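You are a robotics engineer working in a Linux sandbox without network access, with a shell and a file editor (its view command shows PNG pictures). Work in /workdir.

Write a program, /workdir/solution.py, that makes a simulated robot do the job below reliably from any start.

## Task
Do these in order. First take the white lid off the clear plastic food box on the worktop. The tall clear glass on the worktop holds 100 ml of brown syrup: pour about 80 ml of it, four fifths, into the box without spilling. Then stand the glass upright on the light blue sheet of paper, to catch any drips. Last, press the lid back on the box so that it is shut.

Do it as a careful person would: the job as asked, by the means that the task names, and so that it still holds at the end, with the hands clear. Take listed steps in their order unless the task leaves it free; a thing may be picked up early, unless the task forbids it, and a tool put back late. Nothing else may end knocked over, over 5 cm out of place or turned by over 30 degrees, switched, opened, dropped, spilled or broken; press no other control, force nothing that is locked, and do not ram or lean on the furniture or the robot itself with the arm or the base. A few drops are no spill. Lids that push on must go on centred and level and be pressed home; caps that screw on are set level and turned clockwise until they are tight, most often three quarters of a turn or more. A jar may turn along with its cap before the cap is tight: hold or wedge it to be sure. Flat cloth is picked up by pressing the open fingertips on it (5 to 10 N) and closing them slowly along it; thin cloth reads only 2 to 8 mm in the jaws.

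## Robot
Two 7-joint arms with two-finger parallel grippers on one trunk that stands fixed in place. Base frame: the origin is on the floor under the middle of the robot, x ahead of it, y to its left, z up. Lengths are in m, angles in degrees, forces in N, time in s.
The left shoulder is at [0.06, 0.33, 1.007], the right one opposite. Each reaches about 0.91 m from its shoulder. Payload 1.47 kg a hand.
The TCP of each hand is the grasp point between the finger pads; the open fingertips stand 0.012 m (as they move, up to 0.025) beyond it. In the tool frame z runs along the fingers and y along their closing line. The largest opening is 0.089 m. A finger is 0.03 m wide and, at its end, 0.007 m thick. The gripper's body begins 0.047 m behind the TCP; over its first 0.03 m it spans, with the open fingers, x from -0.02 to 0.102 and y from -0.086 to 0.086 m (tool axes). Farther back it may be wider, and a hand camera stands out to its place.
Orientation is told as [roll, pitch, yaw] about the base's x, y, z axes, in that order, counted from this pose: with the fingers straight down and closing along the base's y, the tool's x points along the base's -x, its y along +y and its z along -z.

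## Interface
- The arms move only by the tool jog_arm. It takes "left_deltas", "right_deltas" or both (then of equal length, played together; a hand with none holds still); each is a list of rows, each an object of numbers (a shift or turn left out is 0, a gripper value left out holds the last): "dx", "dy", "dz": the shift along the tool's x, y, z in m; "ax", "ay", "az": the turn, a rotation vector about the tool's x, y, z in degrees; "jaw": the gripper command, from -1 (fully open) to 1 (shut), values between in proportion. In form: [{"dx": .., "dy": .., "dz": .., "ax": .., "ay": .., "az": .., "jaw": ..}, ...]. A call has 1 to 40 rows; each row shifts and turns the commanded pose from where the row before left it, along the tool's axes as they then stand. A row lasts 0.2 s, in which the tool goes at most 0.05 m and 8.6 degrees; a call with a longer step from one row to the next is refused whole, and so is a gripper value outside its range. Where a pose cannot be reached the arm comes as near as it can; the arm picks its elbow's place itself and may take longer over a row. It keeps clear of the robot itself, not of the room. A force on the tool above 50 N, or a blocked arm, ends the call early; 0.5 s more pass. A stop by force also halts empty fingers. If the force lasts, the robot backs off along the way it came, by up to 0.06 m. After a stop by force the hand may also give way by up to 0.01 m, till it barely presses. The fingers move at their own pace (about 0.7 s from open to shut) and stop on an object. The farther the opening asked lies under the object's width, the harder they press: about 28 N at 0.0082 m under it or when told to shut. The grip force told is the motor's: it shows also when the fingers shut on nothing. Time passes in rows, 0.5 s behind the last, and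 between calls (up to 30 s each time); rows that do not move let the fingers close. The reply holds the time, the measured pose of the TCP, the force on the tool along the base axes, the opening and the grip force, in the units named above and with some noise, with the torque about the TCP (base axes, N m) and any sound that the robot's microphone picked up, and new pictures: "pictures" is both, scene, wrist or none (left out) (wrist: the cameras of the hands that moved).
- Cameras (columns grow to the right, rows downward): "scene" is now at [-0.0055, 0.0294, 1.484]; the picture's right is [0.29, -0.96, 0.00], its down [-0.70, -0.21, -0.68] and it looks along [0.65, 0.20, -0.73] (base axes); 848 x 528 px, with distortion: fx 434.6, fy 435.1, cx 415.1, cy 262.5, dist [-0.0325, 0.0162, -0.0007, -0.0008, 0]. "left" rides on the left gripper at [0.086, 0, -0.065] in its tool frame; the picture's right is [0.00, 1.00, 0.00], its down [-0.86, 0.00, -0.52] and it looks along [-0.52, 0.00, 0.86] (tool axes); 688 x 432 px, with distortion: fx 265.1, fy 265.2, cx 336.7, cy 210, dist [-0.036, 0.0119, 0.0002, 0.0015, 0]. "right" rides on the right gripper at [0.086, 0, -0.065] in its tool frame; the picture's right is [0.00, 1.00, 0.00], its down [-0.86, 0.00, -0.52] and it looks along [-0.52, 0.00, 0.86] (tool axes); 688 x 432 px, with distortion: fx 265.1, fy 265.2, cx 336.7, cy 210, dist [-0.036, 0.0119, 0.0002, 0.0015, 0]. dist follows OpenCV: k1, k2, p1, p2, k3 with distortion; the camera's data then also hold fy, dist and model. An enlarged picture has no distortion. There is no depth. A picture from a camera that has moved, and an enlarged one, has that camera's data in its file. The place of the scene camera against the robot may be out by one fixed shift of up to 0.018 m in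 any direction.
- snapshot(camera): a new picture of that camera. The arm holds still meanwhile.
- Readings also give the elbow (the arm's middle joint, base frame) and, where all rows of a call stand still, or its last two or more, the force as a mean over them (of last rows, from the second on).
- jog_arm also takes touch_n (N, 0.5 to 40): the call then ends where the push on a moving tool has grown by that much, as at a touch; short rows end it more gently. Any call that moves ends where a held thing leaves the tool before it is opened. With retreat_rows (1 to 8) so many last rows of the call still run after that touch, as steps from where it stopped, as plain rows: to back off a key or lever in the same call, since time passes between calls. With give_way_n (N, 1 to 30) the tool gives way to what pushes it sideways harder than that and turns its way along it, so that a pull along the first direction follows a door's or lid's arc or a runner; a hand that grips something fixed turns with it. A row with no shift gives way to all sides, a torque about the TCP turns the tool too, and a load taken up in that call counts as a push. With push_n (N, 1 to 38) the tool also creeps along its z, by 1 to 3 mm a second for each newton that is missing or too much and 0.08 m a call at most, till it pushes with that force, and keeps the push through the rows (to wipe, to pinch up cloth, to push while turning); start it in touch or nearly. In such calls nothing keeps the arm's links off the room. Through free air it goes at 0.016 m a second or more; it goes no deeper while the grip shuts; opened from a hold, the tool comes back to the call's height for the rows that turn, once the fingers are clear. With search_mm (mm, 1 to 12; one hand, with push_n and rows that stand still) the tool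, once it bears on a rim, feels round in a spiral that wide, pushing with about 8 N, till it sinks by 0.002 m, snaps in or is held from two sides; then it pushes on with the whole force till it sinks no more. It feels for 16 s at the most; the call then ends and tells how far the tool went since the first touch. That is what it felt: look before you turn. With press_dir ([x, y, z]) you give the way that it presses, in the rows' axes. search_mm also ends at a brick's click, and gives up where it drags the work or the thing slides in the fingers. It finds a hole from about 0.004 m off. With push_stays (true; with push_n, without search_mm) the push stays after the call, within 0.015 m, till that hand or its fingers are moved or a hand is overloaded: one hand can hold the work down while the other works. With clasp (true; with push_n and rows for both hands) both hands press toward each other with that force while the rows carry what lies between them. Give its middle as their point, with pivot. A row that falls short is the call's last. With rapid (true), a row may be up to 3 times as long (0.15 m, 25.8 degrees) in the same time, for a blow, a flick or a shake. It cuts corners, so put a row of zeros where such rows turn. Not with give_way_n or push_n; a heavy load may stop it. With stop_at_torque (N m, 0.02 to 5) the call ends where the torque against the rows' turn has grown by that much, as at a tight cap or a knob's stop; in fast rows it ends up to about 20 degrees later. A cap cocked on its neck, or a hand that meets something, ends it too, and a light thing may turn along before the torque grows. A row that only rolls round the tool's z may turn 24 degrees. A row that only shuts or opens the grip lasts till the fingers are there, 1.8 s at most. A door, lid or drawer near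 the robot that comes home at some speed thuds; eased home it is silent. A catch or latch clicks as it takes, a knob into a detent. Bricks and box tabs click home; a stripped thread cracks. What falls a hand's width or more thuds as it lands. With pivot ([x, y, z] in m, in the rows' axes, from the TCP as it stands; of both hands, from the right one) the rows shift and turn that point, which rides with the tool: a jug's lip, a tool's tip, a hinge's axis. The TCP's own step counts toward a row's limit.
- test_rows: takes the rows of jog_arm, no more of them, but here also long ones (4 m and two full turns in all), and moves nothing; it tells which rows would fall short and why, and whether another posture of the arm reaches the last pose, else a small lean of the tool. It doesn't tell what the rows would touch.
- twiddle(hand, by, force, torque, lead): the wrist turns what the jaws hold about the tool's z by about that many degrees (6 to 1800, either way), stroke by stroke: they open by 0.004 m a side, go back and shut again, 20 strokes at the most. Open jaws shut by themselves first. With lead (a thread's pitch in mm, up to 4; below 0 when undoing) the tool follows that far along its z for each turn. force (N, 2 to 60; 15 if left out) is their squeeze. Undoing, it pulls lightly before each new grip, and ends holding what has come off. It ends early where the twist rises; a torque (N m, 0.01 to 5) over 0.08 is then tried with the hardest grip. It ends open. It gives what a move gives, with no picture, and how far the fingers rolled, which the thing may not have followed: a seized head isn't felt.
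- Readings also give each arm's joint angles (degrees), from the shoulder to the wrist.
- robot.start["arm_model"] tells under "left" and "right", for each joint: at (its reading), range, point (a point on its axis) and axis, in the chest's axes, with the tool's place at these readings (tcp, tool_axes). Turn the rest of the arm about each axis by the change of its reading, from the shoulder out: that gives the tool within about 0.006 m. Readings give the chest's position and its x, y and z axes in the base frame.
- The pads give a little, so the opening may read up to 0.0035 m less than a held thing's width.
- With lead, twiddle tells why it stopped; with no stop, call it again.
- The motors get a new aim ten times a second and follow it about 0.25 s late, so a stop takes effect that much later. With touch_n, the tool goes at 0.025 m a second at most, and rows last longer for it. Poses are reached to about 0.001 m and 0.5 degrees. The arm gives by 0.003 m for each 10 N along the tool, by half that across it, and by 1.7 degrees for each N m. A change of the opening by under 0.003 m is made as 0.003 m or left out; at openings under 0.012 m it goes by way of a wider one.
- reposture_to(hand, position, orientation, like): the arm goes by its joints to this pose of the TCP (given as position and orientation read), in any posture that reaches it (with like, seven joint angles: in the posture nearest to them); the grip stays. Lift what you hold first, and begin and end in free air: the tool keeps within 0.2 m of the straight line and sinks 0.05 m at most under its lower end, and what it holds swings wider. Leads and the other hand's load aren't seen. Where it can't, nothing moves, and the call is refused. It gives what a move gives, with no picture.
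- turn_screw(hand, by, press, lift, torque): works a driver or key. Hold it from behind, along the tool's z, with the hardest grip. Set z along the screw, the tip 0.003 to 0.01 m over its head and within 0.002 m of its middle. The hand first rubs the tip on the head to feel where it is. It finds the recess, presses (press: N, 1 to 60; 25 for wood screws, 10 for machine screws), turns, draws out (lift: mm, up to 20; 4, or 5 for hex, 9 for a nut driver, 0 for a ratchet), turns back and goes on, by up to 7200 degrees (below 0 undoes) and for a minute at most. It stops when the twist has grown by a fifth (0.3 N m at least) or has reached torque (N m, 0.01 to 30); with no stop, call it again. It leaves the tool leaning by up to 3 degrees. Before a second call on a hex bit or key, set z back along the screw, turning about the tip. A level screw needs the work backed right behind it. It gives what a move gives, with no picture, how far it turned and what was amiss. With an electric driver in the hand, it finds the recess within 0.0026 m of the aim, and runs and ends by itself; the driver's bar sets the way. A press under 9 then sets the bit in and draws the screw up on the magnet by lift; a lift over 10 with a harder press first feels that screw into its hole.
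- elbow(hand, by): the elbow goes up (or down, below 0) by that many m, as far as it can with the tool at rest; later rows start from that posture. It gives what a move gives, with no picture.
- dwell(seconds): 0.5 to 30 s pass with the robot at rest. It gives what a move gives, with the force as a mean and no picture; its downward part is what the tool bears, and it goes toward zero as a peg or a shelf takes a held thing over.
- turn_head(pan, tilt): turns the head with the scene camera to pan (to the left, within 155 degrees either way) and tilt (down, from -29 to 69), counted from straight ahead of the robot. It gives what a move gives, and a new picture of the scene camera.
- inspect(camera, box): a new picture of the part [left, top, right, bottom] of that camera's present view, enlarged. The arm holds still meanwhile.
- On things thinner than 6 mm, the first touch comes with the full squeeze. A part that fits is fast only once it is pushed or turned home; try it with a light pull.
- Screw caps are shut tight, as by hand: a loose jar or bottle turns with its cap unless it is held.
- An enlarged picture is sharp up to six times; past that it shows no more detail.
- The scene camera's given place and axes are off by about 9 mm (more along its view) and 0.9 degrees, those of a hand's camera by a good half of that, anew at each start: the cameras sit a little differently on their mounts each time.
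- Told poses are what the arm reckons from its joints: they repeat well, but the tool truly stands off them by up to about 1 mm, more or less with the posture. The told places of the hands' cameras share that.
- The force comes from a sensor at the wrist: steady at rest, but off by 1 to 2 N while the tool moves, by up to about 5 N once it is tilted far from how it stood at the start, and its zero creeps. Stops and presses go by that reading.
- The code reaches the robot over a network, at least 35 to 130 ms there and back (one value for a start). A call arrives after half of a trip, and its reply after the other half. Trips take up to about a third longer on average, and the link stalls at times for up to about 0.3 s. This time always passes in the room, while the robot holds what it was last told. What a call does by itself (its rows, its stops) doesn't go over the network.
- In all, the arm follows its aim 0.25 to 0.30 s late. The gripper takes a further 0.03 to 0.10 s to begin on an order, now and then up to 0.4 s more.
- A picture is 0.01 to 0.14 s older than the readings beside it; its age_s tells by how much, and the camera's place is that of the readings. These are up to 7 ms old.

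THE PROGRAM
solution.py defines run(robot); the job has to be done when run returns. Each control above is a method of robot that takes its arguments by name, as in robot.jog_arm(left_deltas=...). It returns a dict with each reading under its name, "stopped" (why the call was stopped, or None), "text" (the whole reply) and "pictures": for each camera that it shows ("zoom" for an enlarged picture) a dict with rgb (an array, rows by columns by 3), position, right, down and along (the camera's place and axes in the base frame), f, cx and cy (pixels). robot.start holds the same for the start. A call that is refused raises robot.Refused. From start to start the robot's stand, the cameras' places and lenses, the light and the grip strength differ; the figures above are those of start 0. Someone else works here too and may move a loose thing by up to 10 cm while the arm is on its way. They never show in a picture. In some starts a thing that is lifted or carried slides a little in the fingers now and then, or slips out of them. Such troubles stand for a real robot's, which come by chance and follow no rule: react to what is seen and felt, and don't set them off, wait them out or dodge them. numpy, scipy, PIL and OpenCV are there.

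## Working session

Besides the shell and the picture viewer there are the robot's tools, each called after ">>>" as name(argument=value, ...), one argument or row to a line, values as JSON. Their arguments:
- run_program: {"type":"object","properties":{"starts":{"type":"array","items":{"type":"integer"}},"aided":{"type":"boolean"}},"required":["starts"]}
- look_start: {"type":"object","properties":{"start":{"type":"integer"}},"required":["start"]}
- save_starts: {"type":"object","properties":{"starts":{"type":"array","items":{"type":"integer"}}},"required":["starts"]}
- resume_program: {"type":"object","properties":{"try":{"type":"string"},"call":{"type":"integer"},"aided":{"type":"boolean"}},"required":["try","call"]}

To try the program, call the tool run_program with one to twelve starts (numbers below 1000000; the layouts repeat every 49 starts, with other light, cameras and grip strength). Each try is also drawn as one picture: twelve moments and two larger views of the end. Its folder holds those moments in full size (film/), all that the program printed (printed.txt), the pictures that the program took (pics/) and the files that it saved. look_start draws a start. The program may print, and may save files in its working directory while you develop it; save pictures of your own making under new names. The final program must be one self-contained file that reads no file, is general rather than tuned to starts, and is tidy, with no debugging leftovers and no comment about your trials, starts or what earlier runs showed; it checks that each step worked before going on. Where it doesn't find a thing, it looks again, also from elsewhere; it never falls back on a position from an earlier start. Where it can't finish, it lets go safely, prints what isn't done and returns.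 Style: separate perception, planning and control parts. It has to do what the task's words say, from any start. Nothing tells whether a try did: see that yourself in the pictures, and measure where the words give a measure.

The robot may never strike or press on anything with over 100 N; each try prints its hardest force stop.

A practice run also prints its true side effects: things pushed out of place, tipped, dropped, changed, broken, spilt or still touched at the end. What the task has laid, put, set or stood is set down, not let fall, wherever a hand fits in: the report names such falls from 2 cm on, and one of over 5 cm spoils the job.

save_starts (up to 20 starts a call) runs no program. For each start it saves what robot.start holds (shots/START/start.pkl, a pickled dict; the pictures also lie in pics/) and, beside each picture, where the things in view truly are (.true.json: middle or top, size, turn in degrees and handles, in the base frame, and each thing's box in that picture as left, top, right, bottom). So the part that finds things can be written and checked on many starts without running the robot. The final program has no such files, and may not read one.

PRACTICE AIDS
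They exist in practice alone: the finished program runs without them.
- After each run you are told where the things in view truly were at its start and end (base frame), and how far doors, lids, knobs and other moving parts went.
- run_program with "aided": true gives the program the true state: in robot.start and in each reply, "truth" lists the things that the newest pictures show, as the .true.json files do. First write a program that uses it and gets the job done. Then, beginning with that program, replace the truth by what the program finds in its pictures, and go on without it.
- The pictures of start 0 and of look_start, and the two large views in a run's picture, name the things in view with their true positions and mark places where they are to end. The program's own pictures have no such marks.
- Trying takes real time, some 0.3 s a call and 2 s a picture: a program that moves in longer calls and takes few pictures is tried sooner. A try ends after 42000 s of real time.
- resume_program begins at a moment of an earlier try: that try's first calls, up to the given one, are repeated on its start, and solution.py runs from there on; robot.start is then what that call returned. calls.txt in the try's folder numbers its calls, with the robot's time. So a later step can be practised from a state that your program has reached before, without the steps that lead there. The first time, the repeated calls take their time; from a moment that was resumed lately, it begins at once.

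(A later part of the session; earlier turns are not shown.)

```bash
cd /workdir && head -90 runs/033_start42/trace.txt | cut -c1-230
```

```text
      TRUE food box [0.415, 0.1, 0.944] -90.0 0
      TRUE tall glass [0.57, -0.12, 0.989] -90.0 0
      TRUE craft paper [0.735, -0.12, 0.914] None None
      TRUE lid [0.415, 0.1, 0.973] -90.0 0
FAULT slide22
  pic 0 left look_with_hands<find_worktop
  pic 1 right look_with_hands<find_worktop
    rough_worktop -> [503.6, -157.6, 919.4] 0.5s
  pic 2 scene survey
t=1.8 survey tur0 R [356.0, -164.0, 1241.0] e   F [0.1, 0.1, 0.0] gap 0.0887 J [64, -19, -24, 88, -8, 110, -142] 
    spot_shut_box -> (P[416.5, 115.7, 924.5] y-0.1 t0.0, P[408.4, 107.4, 907.7] y1.1 t0.0, P[426.7, 101.0, 905.2] y0.2 t0.0) 1.3s
t=6.3 survey rep0 R [397.0, -134.0, 1194.0] e   F [-0.6, -0.1, 0.0] gap 0.0887 J [-24, -53, 30, 126, 38, 70, -26] 
t=9.0 survey rep0 L [397.0, 366.0, 1194.0] e   F [0.3, 0.5, -0.1] gap 0.0887 J [-55, -48, 16, 126, 44, 86, -65] 
  pic 3 left look_with_hands<calibrate
  pic 4 right look_with_hands<calibrate
  pic 5 scene calibrate<survey
  pic 6 zoom calibrate<survey
    calibration 914.8 {'left': 461, 'right': 465, 'scene': 366}
    find_shape -> (P[415.3, 100.3, 914.8] y0.1 t0.0, 1.0000) 0.2s
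  pic 7 scene glass_spot<move_aside
    find_syrup -> [569.8, -120.0, 914.8] 0.0s
t=13.8 hover<take_off rep0 R [415.0, -60.0, 1074.0] e   F [-0.3, -1.1, -0.8] gap 0.0887 J [13, -19, -2, 138, 73, 69, -114] 
t=15.9 hover<take_off rep0 L [415.0, 300.0, 1075.0] e   F [-0.1, 0.2, 0.3] gap 0.0887 J [-28, -11, -2, 126, 52, 102, -127] 
  pic 8 left look_with_hands<calibrate
  pic 9 right look_with_hands<calibrate
  pic 10 scene calibrate<hover
  pic 11 zoom calibrate<hover
    calibration 913.3 {'left': 882, 'right': 875, 'scene': 497}
    find_shape -> (P[415.6, 100.2, 913.3] y0.1 t0.0, 1.0000) 0.0s
t=19.2 stand_by_box<loosen jog1 L [415.0, 300.0, 1075.0] e [-0.2, -0.2, 0.2] 0.1 F [0.0, 0.3, -0.1] gap 0.0639 J [-28, -11, -2, 126, 52, 102, -127] 
t=20.2 stand_by_box<loosen jog2 L [416.0, 236.0, 1057.0] e [0.2, 0.1, -0.3] 0.1 F [0.4, 0.3, -0.7] gap 0.0639 J [-24, -15, 3, 134, 58, 94, -125] 
t=20.2 stand_by_box<loosen jog2 R [415.0, -30.0, 1041.0] e [-0.6, -0.2, -0.3] 0.2 F [-0.2, -1.2, -0.4] gap 0.0887 J [16, -15, 1, 139, 78, 64, -118] 
  pic 12 zoom close_up<box_stayed
    find_shape -> (P[415.2, 99.8, 913.3] y0.1 t0.0, 0.9841) 0.0s
t=21.9 stand_by_box<loosen jog5 L [415.0, 236.0, 958.0] e [-0.1, -0.2, -0.1] 0.3 F [0.1, 0.2, 0.1] gap 0.0639 J [-22, -6, 4, 141, 59, 84, -137] 
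t=21.9 stand_by_box<loosen jog5 R [416.0, -30.0, 941.0] e [0.1, 0.6, -0.4] 0.2 F [-0.2, -1.0, -0.5] gap 0.0887 J [16, -3, 2, 143, 87, 61, -135] 
  pic 13 zoom close_up<box_stayed
    find_shape -> (P[415.2, 100.0, 913.3] y0.1 t0.0, 1.0000) 0.0s
t=28.5 grip_box<loosen jog29 R [416.0, 38.0, 943.0] e [0.2, -0.5, 1.4] 0.2 F [-0.3, -0.8, -0.4] gap 0.0887 J [21, 1, 7, 138, 94, 54, -134] 
t=30.1 grip_box<loosen jog1 R [416.0, 37.0, 943.0] e [0.2, -0.8, 1.5] 0.2 F [-0.1, -1.1, -0.1] gap 0.0789 J [21, 1, 7, 138, 94, 54, -134] 
  pic 14 zoom close_up<box_stayed
    find_shape -> (P[415.2, 100.0, 913.3] y0.0 t0.0, 0.9762) 0.0s
t=31.2 pinch_tab<loosen jog2 L [415.0, 218.0, 957.0] e [0.1, 0.4, -0.3] 0.1 F [-0.3, 0.4, -0.2] gap 0.0639 J [-21, -7, 5, 142, 61, 82, -136] 
t=32.9 pinch_tab<loosen jog5 L [415.0, 205.0, 958.0] e [-0.3, -0.7, -0.1] 0.4 F [0.0, 0.1, -0.4] gap 0.0639 J [-20, -8, 7, 143, 62, 80, -136] 
t=34.6 pinch_tab<loosen jog1 L [415.0, 206.0, 958.0] e [0.3, -0.2, -0.2] 0.3 F [-0.4, 0.2, -0.4] gap 0.05 J [-20, -8, 6, 142, 62, 80, -136] 
      TRUE lid [0.416, 0.1, 0.975] -90.0 1
t=37.8 peel<loosen jog13 R [416.0, 32.0, 948.0] e [0.6, -0.2, 2.4] 0.3 F [0.4, 1.7, 2.4] gap 0.0789 J [24, -3, 12, 133, 58, 39, -97]  heard: pop
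t=38.7 peel<loosen jog1 L [416.0, 206.0, 959.0] e [0.5, -0.2, -0.7] 0.3 F [0.1, -0.1, -0.4] gap 0.05 J [-20, -8, 6, 142, 62, 80, -135] 
      TRUE food box [0.415, 0.101, 0.945] -90.0 0
t=41.1 peel<loosen jog9 R [415.0, 37.0, 942.0] e [0.1, -0.6, 0.5] 0.3 F [-0.5, -1.4, 0.8] gap 0.0789 J [21, 1, 7, 138, 94, 53, -134] 
INJECT slide22
t=42.1 take_aside<take_off jog1 L [416.0, 206.0, 959.0] e [0.6, -0.1, -0.3] 0.3 F [-0.2, 0.4, -0.3] gap 0.0639 J [-20, -8, 6, 142, 62, 81, -135] 
t=43.0 take_aside<take_off jog1 L [415.0, 208.0, 982.0] e [0.1, 0.5, 0.1] 0.4 F [0.0, 0.2, -0.3] gap 0.0639 J [-20, -11, 6, 141, 61, 83, -132] 
t=44.5 take_aside<take_off jog1 L [415.0, 208.0, 981.0] e [0.2, 0.2, -0.3] 0.0 F [-0.3, 1.4, 0.5] gap 0.05 J [-20, -10, 6, 141, 61, 83, -132] 
      TRUE lid [0.416, 0.1, 0.99] -90.0 0
t=45.9 carry<lift jog4 L [416.0, 208.0, 996.0] e [0.7, -0.4, 0.0] 0.0 F [0.2, 0.1, -0.5] gap 0.05 J [-20, -12, 6, 140, 61, 84, -130] 
  pic 15 left held_lid<look_at_hold
    find_pinched_lid -> (P[415.8, 101.3, 930.5] y0.2 t0.5, 0.9379) 0.3s
      TRUE lid [0.416, 0.1, 1.011] -90.0 1
t=48.1 carry<lift jog6 L [416.0, 207.0, 1018.0] e [-0.1, -0.6, -0.1] 0.1 F [-0.2, 0.2, -0.6] gap 0.05 J [-20, -14, 5, 139, 60, 86, -128] 
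  pic 16 left held_lid<look_at_hold
    find_pinched_lid -> (P[415.7, 101.1, 951.8] y0.2 t0.7, 0.9589) 0.0s
t=49.3 let_go_of_box<take_aside jog1 R [415.0, 38.0, 942.0] e [0.0, 0.0, 0.7] 0.2 F [-0.1, -1.0, -0.2] gap 0.0887 J [21, 1, 7, 138, 94, 53, -134] 
t=50.7 let_go_of_box<take_aside jog4 R [415.0, -42.0, 942.0] e [-0.0, 0.0, 1.1] 0.3 F [-0.2, -0.9, -0.5] gap 0.0887 J [15, -4, 1, 144, 85, 62, -135] 
t=52.2 let_go_of_box<take_aside jog4 R [416.0, -42.0, 1073.0] e [0.2, -0.5, 0.9] 0.3 F [-0.4, -0.9, -0.5] gap 0.0887 J [14, -18, 1, 138, 75, 66, -113] 
      TRUE lid [0.415, 0.313, 1.01] -90.0 1
t=54.4 park<take_aside jog8 L [415.0, 421.0, 1018.0] e [0.1, 0.1, -0.2] 0.2 F [-0.3, 0.6, -0.2] gap 0.05 J [-32, 6, -11, 115, 43, 107, -140] 
      TRUE lid [0.415, 0.313, 0.946] -90.0 4
t=56.4 park<take_aside jog6 L [415.0, 420.0, 958.0] e [-0.0, -0.7, 0.0] 0.1 F [0.0, -0.2, 0.0] gap 0.05 J [-32, 11, -11, 119, 43, 101, -146] 
  pic 17 left held_lid<look_at_hold
    find_pinched_lid -> (P[415.0, 317.9, 886.4] y-0.0 t3.8, 0.9510) 0.1s
t=58.0 go_over_glass<pick_up jog4 R [415.0, -43.0, 1186.0] e [-0.3, -0.7, 1.1] 0.1 F [-0.2, -0.9, -0.4] gap 0.0887 J [13, -23, 0, 126, 68, 73, -97] 
  pic 18 scene glass_spot<go_over_glass
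    find_syrup -> [570.4, -120.0, 913.3] 0.0s
t=62.5 go_over_glass<pick_up rep0 R [508.0, -228.0, 1185.0] e   F [-0.7, -0.5, -0.5] gap 0.0887 J [-8, -25, -2, 129, 71, 67, 84] 
t=64.3 grip<pick_up jog6 R [509.0, -228.0, 1005.0] e [0.2, -0.3, 0.1] 0.1 F [-0.5, -0.8, -0.4] gap 0.0887 J [-6, -13, -4, 144, 85, 60, 54] 
  pic 19 right grip<pick_up
    sight_glass -> (P[569.6, -119.1, 913.9] y60.0 t0.0, 0.0390) 0.0s
t=65.5 grip<pick_up jog2 R [527.0, -192.0, 1005.0] e [-0.4, 0.3, -0.5] 0.1 F [-0.6, -0.8, -0.3] gap 0.0887 J [-3, -10, 0, 141, 90, 56, 54] 
  pic 20 right grip<pick_up
    sight_glass -> (P[569.6, -119.8, 914.0] y60.0 t0.0, 0.0387) 0.0s
t=66.6 grip<pick_up jog2 R [538.0, -176.0, 1006.0] e [0.0, -0.2, 0.5] 0.1 F [-0.7, -0.9, -0.5] gap 0.0887 J [-2, -8, 2, 139, 92, 54, 55] 
t=68.4 grip<pick_up jog6 R [568.0, -124.0, 1005.0] e [0.7, -0.5, -0.3] 0.1 F [-0.4, -1.3, -0.3] gap 0.0887 J [2, -2, 6, 133, 97, 47, 54] 
t=70.2 grip<pick_up jog1 R [568.0, -124.0, 1005.0] e [0.2, -0.0, 0.1] 0.2 F [0.2, -0.6, -0.1] gap 0.0615 J [2, -2, 6, 133, 97, 47, 55] 
      TRUE tall glass [0.569, -0.121, 1.019] -90.0 0
t=71.8 grip<pick_up jog4 R [567.0, -124.0, 1035.0] e [-0.4, -0.2, 0.2] 0.1 F [-0.6, -0.7, -4.7] gap 0.0615 J [2, -5, 6, 132, 94, 47, 60] 
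  pic 21 right sits_well<secure
    sight_glass -> (P[568.7, -120.3, 944.4] y60.0 t0.2, 0.0386) 0.0s
  pic 22 zoom close_up<box_stayed
    find_shape -> (P[415.7, 100.8, 913.3] y0.1 t0.0, 0.9840) 0.0s
```

```bash
cd /workdir && cat src/i_lid.py src/k_run.py
```

```text
# ======================================================================================
# Control: the lid
# ======================================================================================

class Work:
    """The handling of one thing. in_hand is its pose in the hand that holds it, or None."""

    def __init__(self, rig, lookout):
        self.rig, self.lookout = rig, lookout
        self.left, self.right = rig.left, rig.right
        self.in_hand = None

    @property
    def box(self):
        return self.lookout.box

    def persist(self, attempt, failure):
        """Repeat an attempt till it tells that it has worked, starting afresh after a slip."""
        for _ in range(2 * TRIES):
            try:
                if attempt():
                    return
            except Slipped as slip:
                print(f"Trying again: {slip}.")
                self.release()
        raise Trouble(failure)

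    def release(self):
        """Open the fingers where they are, and draw them clear."""
        raise NotImplementedError


class LidWork(Work):
    """Takes the lid off the box and puts it back; the left hand holds it meanwhile."""

    def __init__(self, rig, lookout):
        super().__init__(rig, lookout)
        self.last_seen = None
        self.at_tab = self.at_box = False

    @property
    def lid(self):
        return self.left.pose @ self.in_hand

    def take_off(self):
        self.hover()
        self.persist(self.loosen, "the lid would not come off")
        self.persist(self.take_aside, "the lid keeps slipping out of the fingers")

    def put_on(self):
        self.persist(self.seat, "the lid would not settle on the box")
        self.left.move(self.box @ HOVERS["left"].shifted(0.04 * Y))
        self.right.set_opening(0)
        self.right.swing(press_pose(self.box, 0.12).shifted(-0.06 * Y), "press")
        self.persist(self.press_home, "the lid did not snap shut")
        self.right.shift([0, -0.2, 0.02])

    def hover(self):
        """Take the hands over the box's ends, from where their views finish the calibration."""
        for arm in self.rig.arms:
            arm.swing(self.box @ HOVERS[arm.name], "box")
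        self.lookout.calibrate(self.box, [(0.0015, 6)])
        self.lookout.box = self.lookout.on_worktop(self.box)

    def loosen(self):
        if self.stand_by_box() and self.grip_box() and self.pinch_tab(self.box) and self.peel():
            return True
        self.release()
        return False

    def stand_by_box(self):
        """Bring both hands down beside the box's ends; false if it was moved meanwhile."""
        standoffs = {self.left: TAB_STANDOFF, self.right: BOX_STANDOFF}
        self.left.set_opening(TAB_OPENING)
        self.rig.move({arm: (self.box @ pose).shifted(0.1 * Z) for arm, pose in standoffs.items()})
        if not self.lookout.box_stayed(LID):
            return False
        self.rig.move({arm: self.box @ pose for arm, pose in standoffs.items()}, speed=0.12)
        if self.lookout.box_stayed(LID):
            return True
        self.rig.move({arm: arm.aim.shifted(0.1 * Z) for arm in standoffs})
        return False

    def grip_box(self):
        self.at_box = self.at_tab = True
        blocked = self.right.touch(self.box @ BOX_HOLD, 8)
        return not blocked and self.right.grip(BOX_GRIP_WIDTH) and self.lookout.box_stayed(LID)

    def pinch_tab(self, lid):
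        self.at_tab, self.last_seen = True, lid
        self.left.settle(lid @ TAB_STANDOFF.toward(TAB_HOLD, 0.6), speed=0.05)
        self.left.move(lid @ TAB_HOLD, speed=0.015)
        if self.left.grip(TAB_WIDTH):
            self.in_hand = TAB_HOLD.inverse()
        return self.left.holding

    def peel(self):
        """Tip the box out of the lid until that pops off, and stand the box up again."""
        frame = self.right.aim @ BOX_HOLD.inverse()
        self.rig.sounds = ""
        angle = 0
        for end in (26, 30, 34):
            self.right.follow([frame @ peeled(a) for a in range(angle + 2, end + 1, 2)])
            angle = end
            if "pop" in self.rig.sounds or not self.left.holding:
                break
        loose = "pop" in self.rig.sounds or self.stayed_level()
        if loose and self.left.holding:
            self.left.follow([self.left.aim.shifted(0.002 * Z)])
        self.right.follow([frame @ peeled(a) for a in np.linspace(angle, 0, 10)[1:]])
        return loose

    def stayed_level(self):
        lid = self.lookout.held_lid(self.lid)
        return lid is not None and lid.tilt < 12

    def take_aside(self):
        if self.in_hand is None:
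            lid = self.find_loose()
            if on_its_tabs(lid, self.box):
                return True
            if not self.retake(lid):
                return False
        self.lift(speed=0.02)
        self.let_go_of_box()
        self.park()
        return True

    def look_at_hold(self):
        """Measure how the lid sits in the fingers; one that does not show there is set down."""
        lid = self.lookout.held_lid(self.lid)
        self.left.check_hold()
        if lid is None:
            drop = self.left.aim.place[2] - self.lookout.height - LOWEST_PINCH
            self.left.touch(self.left.aim.shifted(-drop * Z), 3)
            raise Slipped("the lid has slid in the fingers")
        self.in_hand = self.left.pose.inverse() @ lid

    def carry(self, lid, speed=0.15):
        self.left.move(lid @ self.in_hand.inverse(), speed)
        self.look_at_hold()

    def lift(self, speed=0.05):
        """Raise the pinched lid till it is seen to be clear of the box's rim."""
        for _ in range(TRIES):
            rise = LID_CLEARANCE - tab_clearance(self.lid, self.box)
            if rise < 0.006:
                return
            self.carry(self.lid.shifted(rise * Z), speed)
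        raise Trouble("the lid could not be lifted")

    def park(self):
        """Hold the lid low beside the box; one that droops is straightened on the worktop."""
        self.lift()
        parking = self.box @ LID_PARKING
        self.left.shift(((parking @ TAB_HOLD).place - self.left.aim.place) * [1, 1, 0], speed=0.15)
        if droop(self.in_hand) > 6:
            self.left.move(parking @ propped(PINCH[2]) @ TAB_HOLD, speed=0.04, spin=10)
        self.left.move(parking @ TAB_HOLD, speed=0.06, spin=15)
        self.look_at_hold()

    def find_loose(self):
        for _ in range(TRIES):
            lid = self.lookout.loose_lid(self.last_seen)
            if lid:
                self.last_seen = lid
                return lid
            self.left.shift([0, 0.015, 0.03])
        raise Trouble("the lid was lost from sight")

    def retake(self, lid):
        """Pinch the lid where it lies loose; if it lies too low, only bring it nearer to that."""
        if pinchable(lid, self.box):
            self.left.set_opening(TAB_OPENING)
            self.left.move((lid @ TAB_STANDOFF).shifted(0.06 * Z))
            self.left.move(lid @ TAB_STANDOFF, speed=0.1)
            if self.pinch_tab(self.find_loose()):
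                return True
            self.release()
            return False
        if on_its_tabs(lid, self.box):
            self.lookout.box_stayed(BOX)
            if lid.distance(self.box) < CLASP_ROOM - 0.005:
                self.drag_clear(lid)
                return False
        self.hoist(lid)
        return False

    def drag_clear(self, lid):
        """Slide the lid away from the box, to make room for the right hand's fingers."""
        away = (CLASP_ROOM - self.box.inverse()(lid.place)[1]) * self.box.axes[:, 1]
        self.left.set_opening(CLASP_OPENING)
        self.left.move(dragging_pose(lid, 0.08))
        self.left.move(dragging_pose(lid, 0.012), speed=0.08)
        if self.left.touch(dragging_pose(lid, -0.008), 3):
            self.left.shift(-0.002 * Z)
            self.left.shift(away, speed=0.04)
            self.last_seen = lid.shifted(away)
        self.left.move(clasp_pose("left", self.last_seen, 0.01, self.lookout.height).shifted(0.1 * Z))

    def hoist(self, lid):
        """Clasp the lid between both hands and lay it on the box."""
        def hands(pose, gap, rise=0.0):
            return {arm: clasp_pose(arm.name, pose, gap, self.lookout.height).shifted(rise * Z)
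                    for arm in self.rig.arms}

        clear, squeezed = 0.012, -0.0025
        for arm, pose in hands(lid, clear, 0.12).items():
            arm.set_opening(CLASP_OPENING)
            arm.swing(pose, "box")
        self.rig.move(hands(lid, clear), speed=0.08)
        self.rig.move(hands(lid, squeezed), speed=0.02)
        self.rig.move(hands(self.lookout.on_worktop(lid), squeezed, 0.028), speed=0.04)
        self.rig.move(hands(self.box, squeezed, 0.028), speed=0.08)
        self.rig.play({arm: arm.line(pose, 10) for arm, pose in hands(self.box, squeezed).items()},
                      touch_n=3)
        self.rig.move({arm: arm.aim.shifted(-0.03 * unit(arm.aim.axes[:, 2] * [1, 1, 0]))
                       for arm in self.rig.arms}, speed=0.04)
        self.right.set_opening(WIDEST_OPENING)
        self.rig.move({arm: self.box @ HOVERS[arm.name] for arm in self.rig.arms})
        self.last_seen = self.box

    def seat(self):
        """One more step toward the lid lying let go and centred on the box; true once it does."""
        if self.in_hand is None:
            lid = self.find_loose()
            if self.is_seated(lid):
                return True
            if self.retake(lid):
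                self.park()
        elif self.nest():
            self.release()
        else:
            self.park()
        return False

    def nest(self):
        """Set the parked lid on the box; true if it has settled over the rim."""
        self.look_at_hold()
        self.lift()
        if droop(self.in_hand) > 10:
            return False
        path = nesting_path()
        self.lookout.box_stayed(BOX)
        self.carry(self.box @ path[0])
        if droop(self.in_hand) > 12 or not self.lookout.box_under(self.lid, self.box):
            return False
        hand = self.in_hand.inverse()
        self.left.settle(self.box @ path[0] @ hand)
        self.left.follow([self.box @ lid @ hand for lid in path[1:]])
        self.look_at_hold()
        return self.is_seated(self.lid)

    def is_seated(self, lid):
        return sunk_home(lid, self.box) and self.lookout.box_under(lid, self.lookout.on_worktop(lid))

    def press_home(self):
        """Press on the lid's middle with shut fingers, ever harder; true if it snapped shut."""
        self.lookout.box_stayed(LID)
        self.right.move(press_pose(self.box, 0.04))
        if not self.lookout.box_stayed(LID):
            return False
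        self.right.move(press_pose(self.box, 0.01), speed=0.08)
        self.rig.sounds = ""
        if self.right.touch(press_pose(self.box, -0.008), 2):
            for force in (12, 24, 32, 38):
                self.right.push(force)
                if "snap" in self.rig.sounds:
                    break
        self.right.back_off(0.1)
        return "snap" in self.rig.sounds

    def let_go_of_box(self):
        if self.at_box:
            self.at_box = False
            self.right.set_opening(WIDEST_OPENING)
            self.right.shift(-0.08 * self.box.axes[:, 1], speed=0.1)
            self.right.shift(0.13 * Z)

    def release(self):
        if self.in_hand:
            self.last_seen, self.in_hand = self.lid, None
        if self.at_tab:
            self.at_tab = False
            self.left.set_opening(TAB_OPENING)
            self.left.shift(-0.05 * unit(self.left.aim.axes[:, 2] * [1, 1, 0]), speed=0.08)
            self.left.shift(0.06 * Z)
        self.let_go_of_box()

    def put_down(self):
        """Lay a loose lid that is still held on the worktop beside the box, and let go."""
        if self.left.holding and not self.at_box:
            self.park()
            self.left.move(self.box @ LID_PARKING @ propped(0.027) @ TAB_HOLD, speed=0.04)
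        self.release()


# ======================================================================================
# Control: the job
# ======================================================================================

def let_go_safely(rig, *works):
    """Put down whatever the hands hold, and take them up out of the way."""
    actions = [action for work in works for action in (work.put_down, work.release)]
    actions += [lambda arm=arm: arm.shift(0.08 * Z, speed=0.1) for arm in rig.arms]
    for action in actions:
        try:
            action()
        except Trouble as trouble:
            print(f"While letting go: {trouble}.")


def run(robot):
    rig = Rig(robot)
    lookout = Lookout(rig)
    lid, glass = LidWork(rig, lookout), GlassWork(rig, lookout)
    steps = [("take the lid off the box", [lookout.survey, glass.clear_way_to_box, lid.take_off]),
             ("pour the syrup into the box", [glass.pour]),
             ("stand the glass on the paper", [glass.stand_on_paper]),
             ("press the lid back on", [lid.put_on])]
    for done, (_, actions) in enumerate(steps):
        try:
            for action in actions:
                action()
        except Trouble as trouble:
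            print(f"Stopped: {trouble}.")
            let_go_safely(rig, glass, lid)
            print("Not done: " + "; ".join(name for name, _ in steps[done:]) + ".")
            return
    print("All steps are done.")
```

```bash
cd /workdir && cat src/j_glass.py src/g_arm.py src/h_look.py
```

```text
# ======================================================================================
# Control: the glass
# ======================================================================================

class GlassWork(Work):
    """Pours from the glass and stands it down, with the right hand. stand is where it last stood."""

    def __init__(self, rig, lookout):
        super().__init__(rig, lookout)
        self.stand = None
        self.depth = self.full_depth = None
        self.tilt = None

    @property
    def glass(self):
        return self.right.pose @ self.in_hand

    def clear_way_to_box(self):
        self.persist(self.move_aside, "the glass could not be moved out of the way")

    def pour(self):
        self.persist(self.pour_some, "too little of the syrup would pour")

    def stand_on_paper(self):
        self.persist(self.take_to_paper, "the glass could not be stood on the blue paper")
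        self.leave()

    def move_aside(self):
        """Stand the glass farther back if it is where the right hand has to go for the box."""
        spot = self.lookout.glass_spot()
        aside = None if spot is None else out_of_the_way(spot, self.box)
        if aside is not None:
            self.secure()
            self.carry(Pose.upright(aside + CARRY_HEIGHT * Z, PICK_AZIMUTH))
            self.release()
            self.leave()
        return True

    def pour_some(self):
        """Measure the syrup; true if enough is poured, else tip the glass for what is missing."""
        self.secure()
        self.full_depth = self.full_depth or self.depth
        poured = 1 - self.depth / self.full_depth
        if poured > POURED_SHARE - POUR_TOLERANCE:
            print(f"{poured:.0%} of the syrup is poured.")
            return True
        self.bring_over_box()
        self.tilt = next_tilt(self.tilt, poured)
        self.tip(self.tilt)
        return False

    def secure(self):
        """See to it that the glass sits in the fingers as planned; if not, grip it anew."""
        for _ in range(TRIES):
            if self.in_hand is None:
                self.pick_up()
            if self.sits_well():
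                return
            self.put_down()
        raise Trouble("the glass does not stay in the fingers")

    def sits_well(self):
        """Measure how the upright glass sits in the fingers, and how deep its syrup is."""
        for _ in range(2):
            sight = sight_glass(self.rig.look("right"), self.glass)
            self.right.check_hold()
            if sight:
                self.in_hand, self.depth = self.right.pose.inverse() @ sight[0], sight[1]
                return self.in_hand.distance(GLASS_HOLD.inverse()) < 0.01
            self.rig.wait(1)
        return False

    def pick_up(self):
        for _ in range(2 * TRIES):
            if self.stand is None or self.right.aim.distance(self.stand @ GLASS_HOLD) > 0.15:
                self.go_over_glass()
            if self.grip():
                return
            self.right.set_opening(WIDEST_OPENING)
            self.right.move(self.stand @ GLASS_STANDOFF, speed=0.1)
            self.stand = None
        raise Trouble("the glass could not be picked up")

    def go_over_glass(self):
        """Find the glass from well above the things, where the hand also has room to roll over."""
        height = self.lookout.height + GLASS_OVERHEAD.place[2]
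        self.right.shift((height - self.right.aim.place[2]) * Z)
        spot = self.lookout.glass_spot()
        for _ in range(2):
            if spot is None:
                self.right.shift(-0.08 * Y)
                spot = self.lookout.glass_spot()
        if spot is None:
            raise Trouble("the glass was not found")
        self.stand = Pose.upright(spot, PICK_AZIMUTH)
        if self.right.aim.angle(self.stand @ GLASS_OVERHEAD) > 90:
            self.right.swing(self.stand @ GLASS_OVERHEAD, "glass")
        else:
            self.right.move(self.stand @ GLASS_OVERHEAD)

    def grip(self):
        """Close in on the glass by sight, grip it and lift it a little; true if that went well."""
        for share in (0, 0.33):
            self.right.move(self.stand @ GLASS_STANDOFF.toward(GLASS_HOLD, share), speed=0.15)
            sight = sight_glass(self.rig.look("right"), self.stand)
            if sight is None or sight[0].distance(self.stand) > 0.03:
                return False
            self.stand = self.lookout.on_worktop(sight[0])
        for share in (0.5, 1):
            self.right.move(self.stand @ GLASS_STANDOFF.toward(GLASS_HOLD, share), speed=0.06)
        if not self.right.grip(2 * GLASS_RADIUS):
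            return False
        self.in_hand = GLASS_HOLD.inverse()
        self.right.shift(CARRY_HEIGHT * Z, speed=0.05)
        return True

    def carry(self, glass, speed=0.1):
        self.right.move(glass @ self.in_hand.inverse(), speed, spin=20)

    def bring_over_box(self):
        for _ in range(TRIES):
            self.lookout.box_stayed(BOX)
            start = pouring_pose(self.box, 0)
            if self.glass.distance(start) > 0.02:
                self.carry(self.glass.shifted((start.place[2] - self.glass.place[2]) * Z))
                self.carry(start)
                self.secure()
            if self.glass.distance(start) < 0.02 and self.lookout.box_stayed(BOX):
                return
        raise Trouble("the glass could not be brought over the box")

    def tip(self, tilt):
        """Tip the glass over the box and back, and let the syrup run down its wall."""
        hand = self.in_hand.inverse()
        self.carry(pouring_pose(self.box, 0), speed=0.05)
        for tilts in tipping_strokes(tilt):
            self.right.follow([pouring_pose(self.box, t) @ hand for t in tilts])
        self.rig.wait(1.5)

    def take_to_paper(self):
        """Stand the glass on the sheet; true if it is then seen standing in the sheet's middle."""
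        self.secure()
        paper = self.look_for_paper()
        self.carry(Pose.upright(paper + CARRY_HEIGHT * Z, SET_AZIMUTH))
        seen = self.lookout.paper_spot()
        if seen is not None and np.linalg.norm(seen - paper) > 0.01:
            return False
        if self.sits_well():
            self.carry(Pose.upright(paper + 0.012 * Z, SET_AZIMUTH), speed=0.06)
        self.release()
        seen = self.lookout.paper_spot()
        sight = sight_glass(self.rig.look("right"), self.stand)
        return sight and np.linalg.norm(sight[0].place - (paper if seen is None else seen)) < 0.025

    def look_for_paper(self):
        """Hold the glass aside, so that it hides nothing of the sheet."""
        for aside in ([-0.02, -0.1], [-0.08, -0.14], [0.04, -0.18]):
            self.carry(Pose.upright(self.stand.place + [*aside, 0.08], SET_AZIMUTH))
            paper = self.lookout.paper_spot()
            if paper is not None:
                return paper
        raise Trouble("the blue paper was not found")

    def release(self):
        """Lower the glass till the worktop bears it, let go and draw the hand back."""
        if self.in_hand is None:
            return
        stand = self.lookout.on_worktop(self.glass)
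        if self.right.holding:
            self.right.touch(stand.shifted(-0.015 * Z) @ self.in_hand.inverse(), 3)
        self.right.set_opening(WIDEST_OPENING)
        self.in_hand, self.stand = None, stand
        self.right.shift(-0.1 * stand.axes[:, 0], speed=0.1)

    def leave(self):
        self.right.shift([-0.04, -0.06, 0.12])

    def put_down(self):
        """Stand a glass that is still held back where it was picked up, and let go."""
        if self.right.holding and np.linalg.norm((self.glass.place - self.stand.place)[:2]) > 0.02:
            self.carry(Pose.upright(self.glass.place + 0.04 * Z, self.glass.yaw))
            self.carry(self.stand.shifted((self.glass.place[2] - self.stand.place[2]) * Z))
        self.release()
# ======================================================================================
# Control: arms and cameras
# ======================================================================================

FINGERS_DOWN = np.diag([-1.0, 1.0, -1.0])
MOST_ROWS = 40
TRIES = 4


class Rig:
    """The robot's controls, with its newest readings."""

    def __init__(self, robot):
        self.robot = robot
        self.readings = dict(robot.start)
        self.sounds = ""
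        self.calibration = None
        self.left, self.right = Arm(self, "left"), Arm(self, "right")
        self.arms = (self.right, self.left)

    def call(self, control, **arguments):
        try:
            reply = getattr(self.robot, control)(**arguments)
        except self.robot.Refused as refusal:
            raise Trouble(f"{control} was refused: {refusal}") from refusal
        self.readings.update(reply)
        self.sounds += " ".join(line for line in reply["text"].splitlines()
                                if line.startswith("heard"))
        return reply

    def _view(self, camera, picture):
        view = View(camera, picture)
        return self.calibration.correct(view) if self.calibration else view

    def look(self, camera):
        return self._view(camera, self.call("snapshot", camera=camera)["pictures"][camera])

    def turn_head(self, pan, tilt):
        return self._view("scene", self.call("turn_head", pan=pan, tilt=tilt)["pictures"]["scene"])

    def zoom(self, scene, point, width):
        """An enlarged part of the scene view, about that wide at the point."""
        size = np.array(scene.rgb.shape[1::-1])
        half = size / size[0] * min(width / scene.pixel_size(point), size[0]) / 2
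        middle = np.clip(scene.project(point), half, size - half)
        box = [int(v) for v in np.round([*(middle - half), *(middle + half)])]
        return self._view("scene", self.call("inspect", camera="scene", box=box)["pictures"]["zoom"])

    def wait(self, seconds):
        self.call("dwell", seconds=seconds)

    def play(self, paths, **options):
        """Play paths of equal length, one pose a row. Returns why it stopped early, if it did."""
        for first in range(0, len(next(iter(paths.values()))), MOST_ROWS):
            rows = {f"{arm.name}_deltas": arm.rows(path[first:first + MOST_ROWS])
                    for arm, path in paths.items()}
            stopped = self.call("jog_arm", **rows, **options)["stopped"]
            if stopped:
                for arm in paths:
                    arm.aim = arm.pose
                return stopped
        return None

    def follow(self, paths):
        """Play paths that must be gone to their ends, also if the idle hand loses its load."""
        loaded = [arm for arm in self.arms if arm.holding]
        stopped = self.play(paths)
        for arm in paths:
            arm.check_hold()
        if stopped and not all(arm.holding for arm in loaded):
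            self.follow({arm: arm.rest_of(path) for arm, path in paths.items()})
        elif stopped:
            raise Trouble(f"a move was cut short: {stopped}")
        for arm in paths:
            if arm.pose.distance(arm.aim) > 0.012 or arm.pose.angle(arm.aim) > 4:
                arm.aim = arm.pose
                raise Trouble(f"the {arm.name} arm cannot reach where it has to go")

    def move(self, goals, speed=0.18, spin=35):
        """Move arms straight to their goals through free air, at m/s and degrees/s."""
        count = max(arm.rows_needed(goal, speed, spin) for arm, goal in goals.items())
        self.follow({arm: arm.line(goal, count) for arm, goal in goals.items()})
        for arm in goals:
            arm.aim = arm.aim.toward(arm.pose, 0.35)


class Arm:
    """One arm. Its rows are relative, so it keeps track of the pose that it aims at."""

    def __init__(self, rig, name):
        self.rig, self.name = rig, name
        self.aim = self.pose
        self.held_width = None

    @property
    def pose(self):
        readings = self.rig.readings
        turned = Rotation.from_euler("xyz", readings[f"{self.name}_orientation"], degrees=True)
        return Pose(np.array(readings[f"{self.name}_position"], float),
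                    turned.as_matrix() @ FINGERS_DOWN)

    @property
    def opening(self):
        return float(self.rig.readings[f"{self.name}_finger_gap"])

    @property
    def holding(self):
        return self.held_width is not None and self.opening > self.held_width - 0.006

    def check_hold(self):
        if self.held_width is not None and not self.holding:
            raise Slipped(f"the {self.name} hand has lost its hold")

    def rows(self, path):
        rows = []
        for pose in path:
            step = self.aim.inverse() @ pose
            values = [*step.place, *Rotation.from_matrix(step.axes).as_rotvec(degrees=True)]
            rows.append(dict(zip(("dx", "dy", "dz", "ax", "ay", "az"), map(float, values))))
            self.aim = pose
        return rows

    def rows_needed(self, goal, speed, spin=35):
        seconds = max(self.aim.distance(goal) / speed, self.aim.angle(goal) / spin)
        return max(1, int(np.ceil(seconds / 0.2)))

    def line(self, goal, count):
        return [self.aim.toward(goal, (k + 1) / count) for k in range(count)]

    def rest_of(self, path):
        misses = [self.pose.distance(pose) + 0.002 * self.pose.angle(pose) for pose in path]
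        return path[np.argmin(misses):]

    def follow(self, path):
        self.rig.follow({self: path})

    def move(self, goal, speed=0.18, spin=35):
        self.rig.move({self: goal}, speed, spin)

    def shift(self, shift, speed=0.18):
        self.move(self.aim.shifted(shift), speed)

    def settle(self, goal, speed=0.18):
        """Move, and then take out what the readings show to be left over."""
        self.move(goal, speed)
        if self.pose.distance(goal) > 0.0008 or self.pose.angle(goal) > 0.4:
            self.aim = self.pose
            self.follow([goal])

    def touch(self, goal, force):
        """Creep toward the goal; true if something was met on the way."""
        path = self.line(goal, self.rows_needed(goal, 0.012))
        return self.rig.play({self: path}, touch_n=force) is not None

    def swing(self, goal, work):
        """Go to the goal by the joints, into the posture for that work; from nearer if need be."""
        angles = Rotation.from_matrix(goal.axes @ FINGERS_DOWN).as_euler("xyz", degrees=True)
        for _ in range(TRIES):
            try:
                self.rig.call("reposture_to", hand=self.name, position=goal.place.tolist(),
                              orientation=angles.tolist(), like=POSTURES[self.name, work])
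                break
            except Trouble:
                self.shift((goal.place - self.aim.place) * [0.4, 0.4, 0] + 0.02 * Z)
        if self.pose.distance(goal) > 0.01 or self.pose.angle(goal) > 4:
            self.aim = self.pose
            raise Trouble(f"the {self.name} arm did not get into its posture")
        self.aim = goal

    def set_opening(self, opening):
        self.held_width = None
        jaw = float(np.clip(1 - 2 * opening / WIDEST_OPENING, -1, 1))
        self.rig.call("jog_arm", **{f"{self.name}_deltas": [{"jaw": jaw}]})

    def grip(self, width):
        """Shut the fingers; true if they have stopped on something of that width."""
        self.set_opening(0)
        if abs(self.opening - width) < 0.0035:
            self.held_width = width
        return self.holding

    def push(self, force):
        """Press along the fingers with that force; the aim creeps on into the work."""
        self.rig.call("jog_arm", **{f"{self.name}_deltas": [{}] * 8}, push_n=force)

    def back_off(self, distance):
        """Draw back along the fingers from a press, whatever the aim has become."""
        self.rig.call("jog_arm", **{f"{self.name}_deltas": [{"dz": -distance / 5}] * 5})
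        self.aim = self.pose


# ======================================================================================
# Control: looking for things
# ======================================================================================

HEAD_POSES = ((5, 45), (30, 45), (-20, 45), (5, 30), (5, 60))
SURE = 0.75


class Lookout:
    """Points the cameras and tells where things are. box is where the box was last seen."""

    def __init__(self, rig):
        self.rig = rig
        self.scene = None
        self.hand_views = []
        self.box = None

    @property
    def height(self):
        return self.rig.calibration.height

    def on_worktop(self, pose):
        return Pose.upright([*pose.place[:2], self.height], pose.yaw)

    def look_with_hands(self):
        self.hand_views += [self.rig.look("left"), self.rig.look("right")]
        return self.hand_views[-2:]

    def find_worktop(self):
        for _ in range(TRIES):
            spot = rough_worktop(*self.look_with_hands())
            if spot is not None:
                self.rig.calibration = Calibration(spot[2])
                return
            self.rig.move({arm: arm.aim.shifted(0.04 * X) for arm in self.rig.arms})
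        raise Trouble("the worktop was not found")

    def calibrate(self, guess, rounds):
        """Add the present views to the calibration; true if the shut box shows near the guess."""
        self.look_with_hands()
        self.scene = self.rig.look("scene")
        zoom = self.rig.zoom(self.scene, guess.place, 0.34)
        ties = self.rig.calibration.refine(self.hand_views[-8:] + [self.scene, zoom],
                                           guess.place + 0.14 * X, rounds)
        box, support = find_shape([zoom], LID, self.on_worktop(guess), 0.08)
        if min(ties.values()) < 30 or support < SURE:
            return False
        self.box = box
        return True

    def survey(self):
        """Find the worktop and the shut box on it, and calibrate the cameras roughly."""
        self.find_worktop()
        tried = []
        for pan, tilt in HEAD_POSES:
            views = self.hand_views[-2:] + [self.rig.turn_head(pan, tilt)]
            guesses = spot_shut_box(views, self.height)
            if not guesses:
                continue
            guess = min(guesses, key=lambda pose: sum(pose.distance(t) < 0.07 for t in tried))
            tried.append(guess)
            for arm in self.rig.arms:
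                arm.swing(survey_pose(arm.name, guess), "survey")
            if self.calibrate(guess, [(0.002, 16), (0.002, 8), (0.0015, 5)]):
                return
        raise Trouble("the food box was not found")

    def box_stayed(self, shape):
        """Find the box anew, by its own shape or its lid's; true if it has not moved.

        It is looked for where it was, then around there, and then with the hands' cameras too.
        """
        before = guess = self.box
        for width, hands in ((None, ()), (0.6, ()), (1.0, self.rig.arms)):
            if width:
                views = [self.rig.zoom(self.scene, before.place, width)]
                views += [self.rig.look(arm.name) for arm in hands]
                guess = find_shape(views, shape, before, width / 4)[0]
            box, support = find_shape([self.close_up(guess)], shape, guess, 0.07)
            if support > SURE:
                self.box = box
                return before.distance(box) < 0.004 and before.angle(box) < 3
        raise Trouble("the food box was lost from sight")

    def box_under(self, lid, guess):
        """Whether the box stands at the guess, by as much of it as the lid leaves to be seen."""
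        box, support = fit_shape([self.close_up(guess)], BOX, guess, STANDING,
                                 covers=[lid(LID.parts[0])])
        there = support > SURE and guess.distance(box) < 0.008
        if there:
            self.box = box
        return there

    def close_up(self, box):
        return self.rig.zoom(self.scene, box.place + 0.03 * Z, 0.3)

    def glass_spot(self):
        """Roughly where the full glass stands, or None."""
        for camera in ("scene", "right", "left"):
            spot = find_syrup(self.rig.look(camera), self.height)
            if spot is not None:
                return spot
        return None

    def paper_spot(self):
        """The middle of the blue sheet if it is in plain view, else None."""
        found = find_paper(self.rig.look("scene"), self.height)
        if found:
            found = find_paper(self.rig.zoom(self.scene, found[0], 0.45), self.height)
        return found[0] if found and found[1] > 0.9 else None

    def held_lid(self, expected):
        """The pose of the lid in the left hand, or None."""
        pose, support = find_pinched_lid([self.rig.look("left")], expected)
        return pose if support > SURE else None

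    def loose_lid(self, expected):
        """The pose of the lid lying on the box or beside it, level or not, or None."""
        for width in (0.32, 0.7):
            views = [self.rig.zoom(self.scene, expected(Z * LID_HOLLOW), width), self.rig.look("left")]
            pose, support = find_loose_lid(views, expected, self.box, width / 4)
            if support > SURE:
                return pose
        return None
```

```bash
cd /workdir && sed -n 88,125p runs/033_start42/trace.txt | cut -c1-230; grep -n "TRUE food" runs/033_start42/trace.txt; grep -n "42" late2.py | head
```

```text
    sight_glass -> (P[568.7, -120.3, 944.4] y60.0 t0.2, 0.0386) 0.0s
  pic 22 zoom close_up<box_stayed
    find_shape -> (P[415.7, 100.8, 913.3] y0.1 t0.0, 0.9840) 0.0s
      TRUE tall glass [0.569, -0.12, 1.0] -96.0 0
t=73.2 carry<bring_over_box jog3 R [568.0, -123.0, 1080.0] e [0.1, 0.8, -0.2] 0.1 F [-0.4, -0.8, -5.0] gap 0.0624 J [2, -9, 6, 129, 88, 47, 69] 
      TRUE food box [0.388, 0.119, 0.944] -100.0 0
      TRUE tall glass [0.458, 0.076, 1.0] -86.0 1
t=76.2 carry<bring_over_box jog12 R [456.0, 73.0, 1080.0] e [0.5, 0.6, 0.1] 0.3 F [-0.4, -1.2, -4.5] gap 0.0624 J [16, -10, 23, 130, 101, 31, 68] 
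  pic 23 right sits_well<secure
    sight_glass -> None 0.0s
t=77.9 sits_well<secure dwe0 R [457.0, 73.0, 1080.0] e   F [-0.4, -1.0, -4.6] gap 0.0624 J [16, -10, 23, 130, 101, 31, 68] 
  pic 24 right sits_well<secure
    sight_glass -> None 0.0s
t=79.6 sits_well<secure dwe0 R [457.0, 73.0, 1080.0] e   F [-0.5, -1.1, -4.5] gap 0.0624 J [16, -10, 23, 130, 101, 31, 68] 
      TRUE tall glass [0.459, 0.075, 1.039] -86.0 1
t=80.7 carry<put_down jog2 R [457.0, 72.0, 1120.0] e [0.8, -0.2, -0.5] 0.3 F [-0.6, -0.8, -4.8] gap 0.0624 J [16, -13, 22, 127, 93, 31, 78] 
      TRUE tall glass [0.57, -0.118, 1.034] -95.0 2
t=83.7 carry<put_down jog12 R [568.0, -124.0, 1119.0] e [-0.3, -0.8, -1.1] 0.2 F [-0.6, -0.6, -4.6] gap 0.0621 J [4, -11, 5, 126, 83, 48, 76] 
      TRUE tall glass [0.571, -0.117, 0.99] -95.0 2
t=88.6 release<put_down jog40 R [568.0, -122.0, 1075.0] e [0.5, 1.4, 49.9] 0.2 F [-0.4, -0.7, -3.1] gap 0.0621 J [4, -8, 5, 129, 89, 47, 68] stopped in row 22 (right hand): the force on the tool changed by as much as was asked; th
      TRUE tall glass [0.572, -0.115, 0.989] -94.0 0
t=89.8 release<put_down jog1 R [568.0, -123.0, 1075.0] e [-0.2, -0.9, 0.1] 0.1 F [-0.7, -0.7, -0.4] gap 0.0887 J [4, -8, 4, 129, 88, 47, 68] 
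t=91.5 release<put_down jog5 R [518.0, -209.0, 1074.0] e [-0.3, -0.4, -0.8] 0.1 F [-0.3, -0.9, -0.5] gap 0.0887 J [-2, -19, -4, 139, 80, 58, 67] 
t=92.7 grip<pick_up jog3 R [507.0, -228.0, 1005.0] e [-0.3, -0.3, -0.2] 0.1 F [-0.2, -0.8, -0.4] gap 0.0887 J [-3, -14, -7, 145, 84, 59, 54] 
  pic 25 right grip<pick_up
    sight_glass -> (P[572.1, -112.9, 913.7] y60.0 t0.0, 0.0394) 0.0s
t=94.6 grip<pick_up jog2 R [530.0, -187.0, 1005.0] e [-0.1, -0.6, -0.2] 0.1 F [-0.5, -0.8, -0.6] gap 0.0887 J [1, -10, -2, 141, 90, 54, 55] 
  pic 26 right grip<pick_up
    sight_glass -> (P[571.6, -113.9, 914.0] y60.0 t0.0, 0.0389) 0.0s
t=95.8 grip<pick_up jog2 R [540.0, -170.0, 1005.0] e [-0.1, -0.8, -0.0] 0.1 F [-0.8, -0.8, -0.4] gap 0.0887 J [2, -8, -1, 139, 92, 52, 55] 
t=97.6 grip<pick_up jog6 R [570.0, -118.0, 1006.0] e [0.9, -0.1, 0.3] 0.3 F [-0.5, -0.8, -0.5] gap 0.0887 J [6, -2, 4, 132, 98, 46, 54] 
t=99.3 grip<pick_up jog1 R [570.0, -118.0, 1005.0] e [-0.1, -0.4, -0.3] 0.2 F [-0.1, -0.9, -0.6] gap 0.0609 J [6, -2, 4, 132, 98, 46, 54] 
      TRUE tall glass [0.571, -0.114, 1.02] -94.0 0
t=101.5 grip<pick_up jog4 R [570.0, -117.0, 1036.0] e [-0.1, 0.7, 0.5] 0.1 F [-0.4, -0.8, -4.5] gap 0.0609 J [6, -5, 4, 131, 94, 46, 60] 
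  pic 27 right sits_well<secure
    sight_glass -> (P[570.7, -113.6, 944.8] y59.9 t0.2, 0.0385) 0.0s
  pic 28 zoom close_up<box_stayed
    find_shape -> (P[388.1, 118.6, 913.3] y-10.3 t0.0, 0.9120) 0.2s
1:      TRUE food box [0.415, 0.1, 0.944] -90.0 0
49:      TRUE food box [0.415, 0.101, 0.945] -90.0 0
93:      TRUE food box [0.388, 0.119, 0.944] -100.0 0
182:      TRUE food box [0.392, 0.109, 0.944] -100.0 0
1:_TABLE={(0.3556, -0.1645, 1.2407, 0.3083, 0.0887, 1.2642): 'slide22', (0.2817, -0.1544, 1.3115, 0.3608, 0.1515, 1.2622): 'droop', (0.295, -0.1249, 1.2697, 0.372, 0.1235, 1.2053): 'dropparked2', (0.3002, -0.113, 1.2566, 0.3501, 0.1746, 1.2224): 'dropparked', (0.3409, -0.1936, 1.2237, 0.3518, 0.1721, 1.219): 'slide30', (0.2977, -0.1188, 1.2785, 0.2881, 0.1401, 1.2818): 'slide12+boxoff3'}
```

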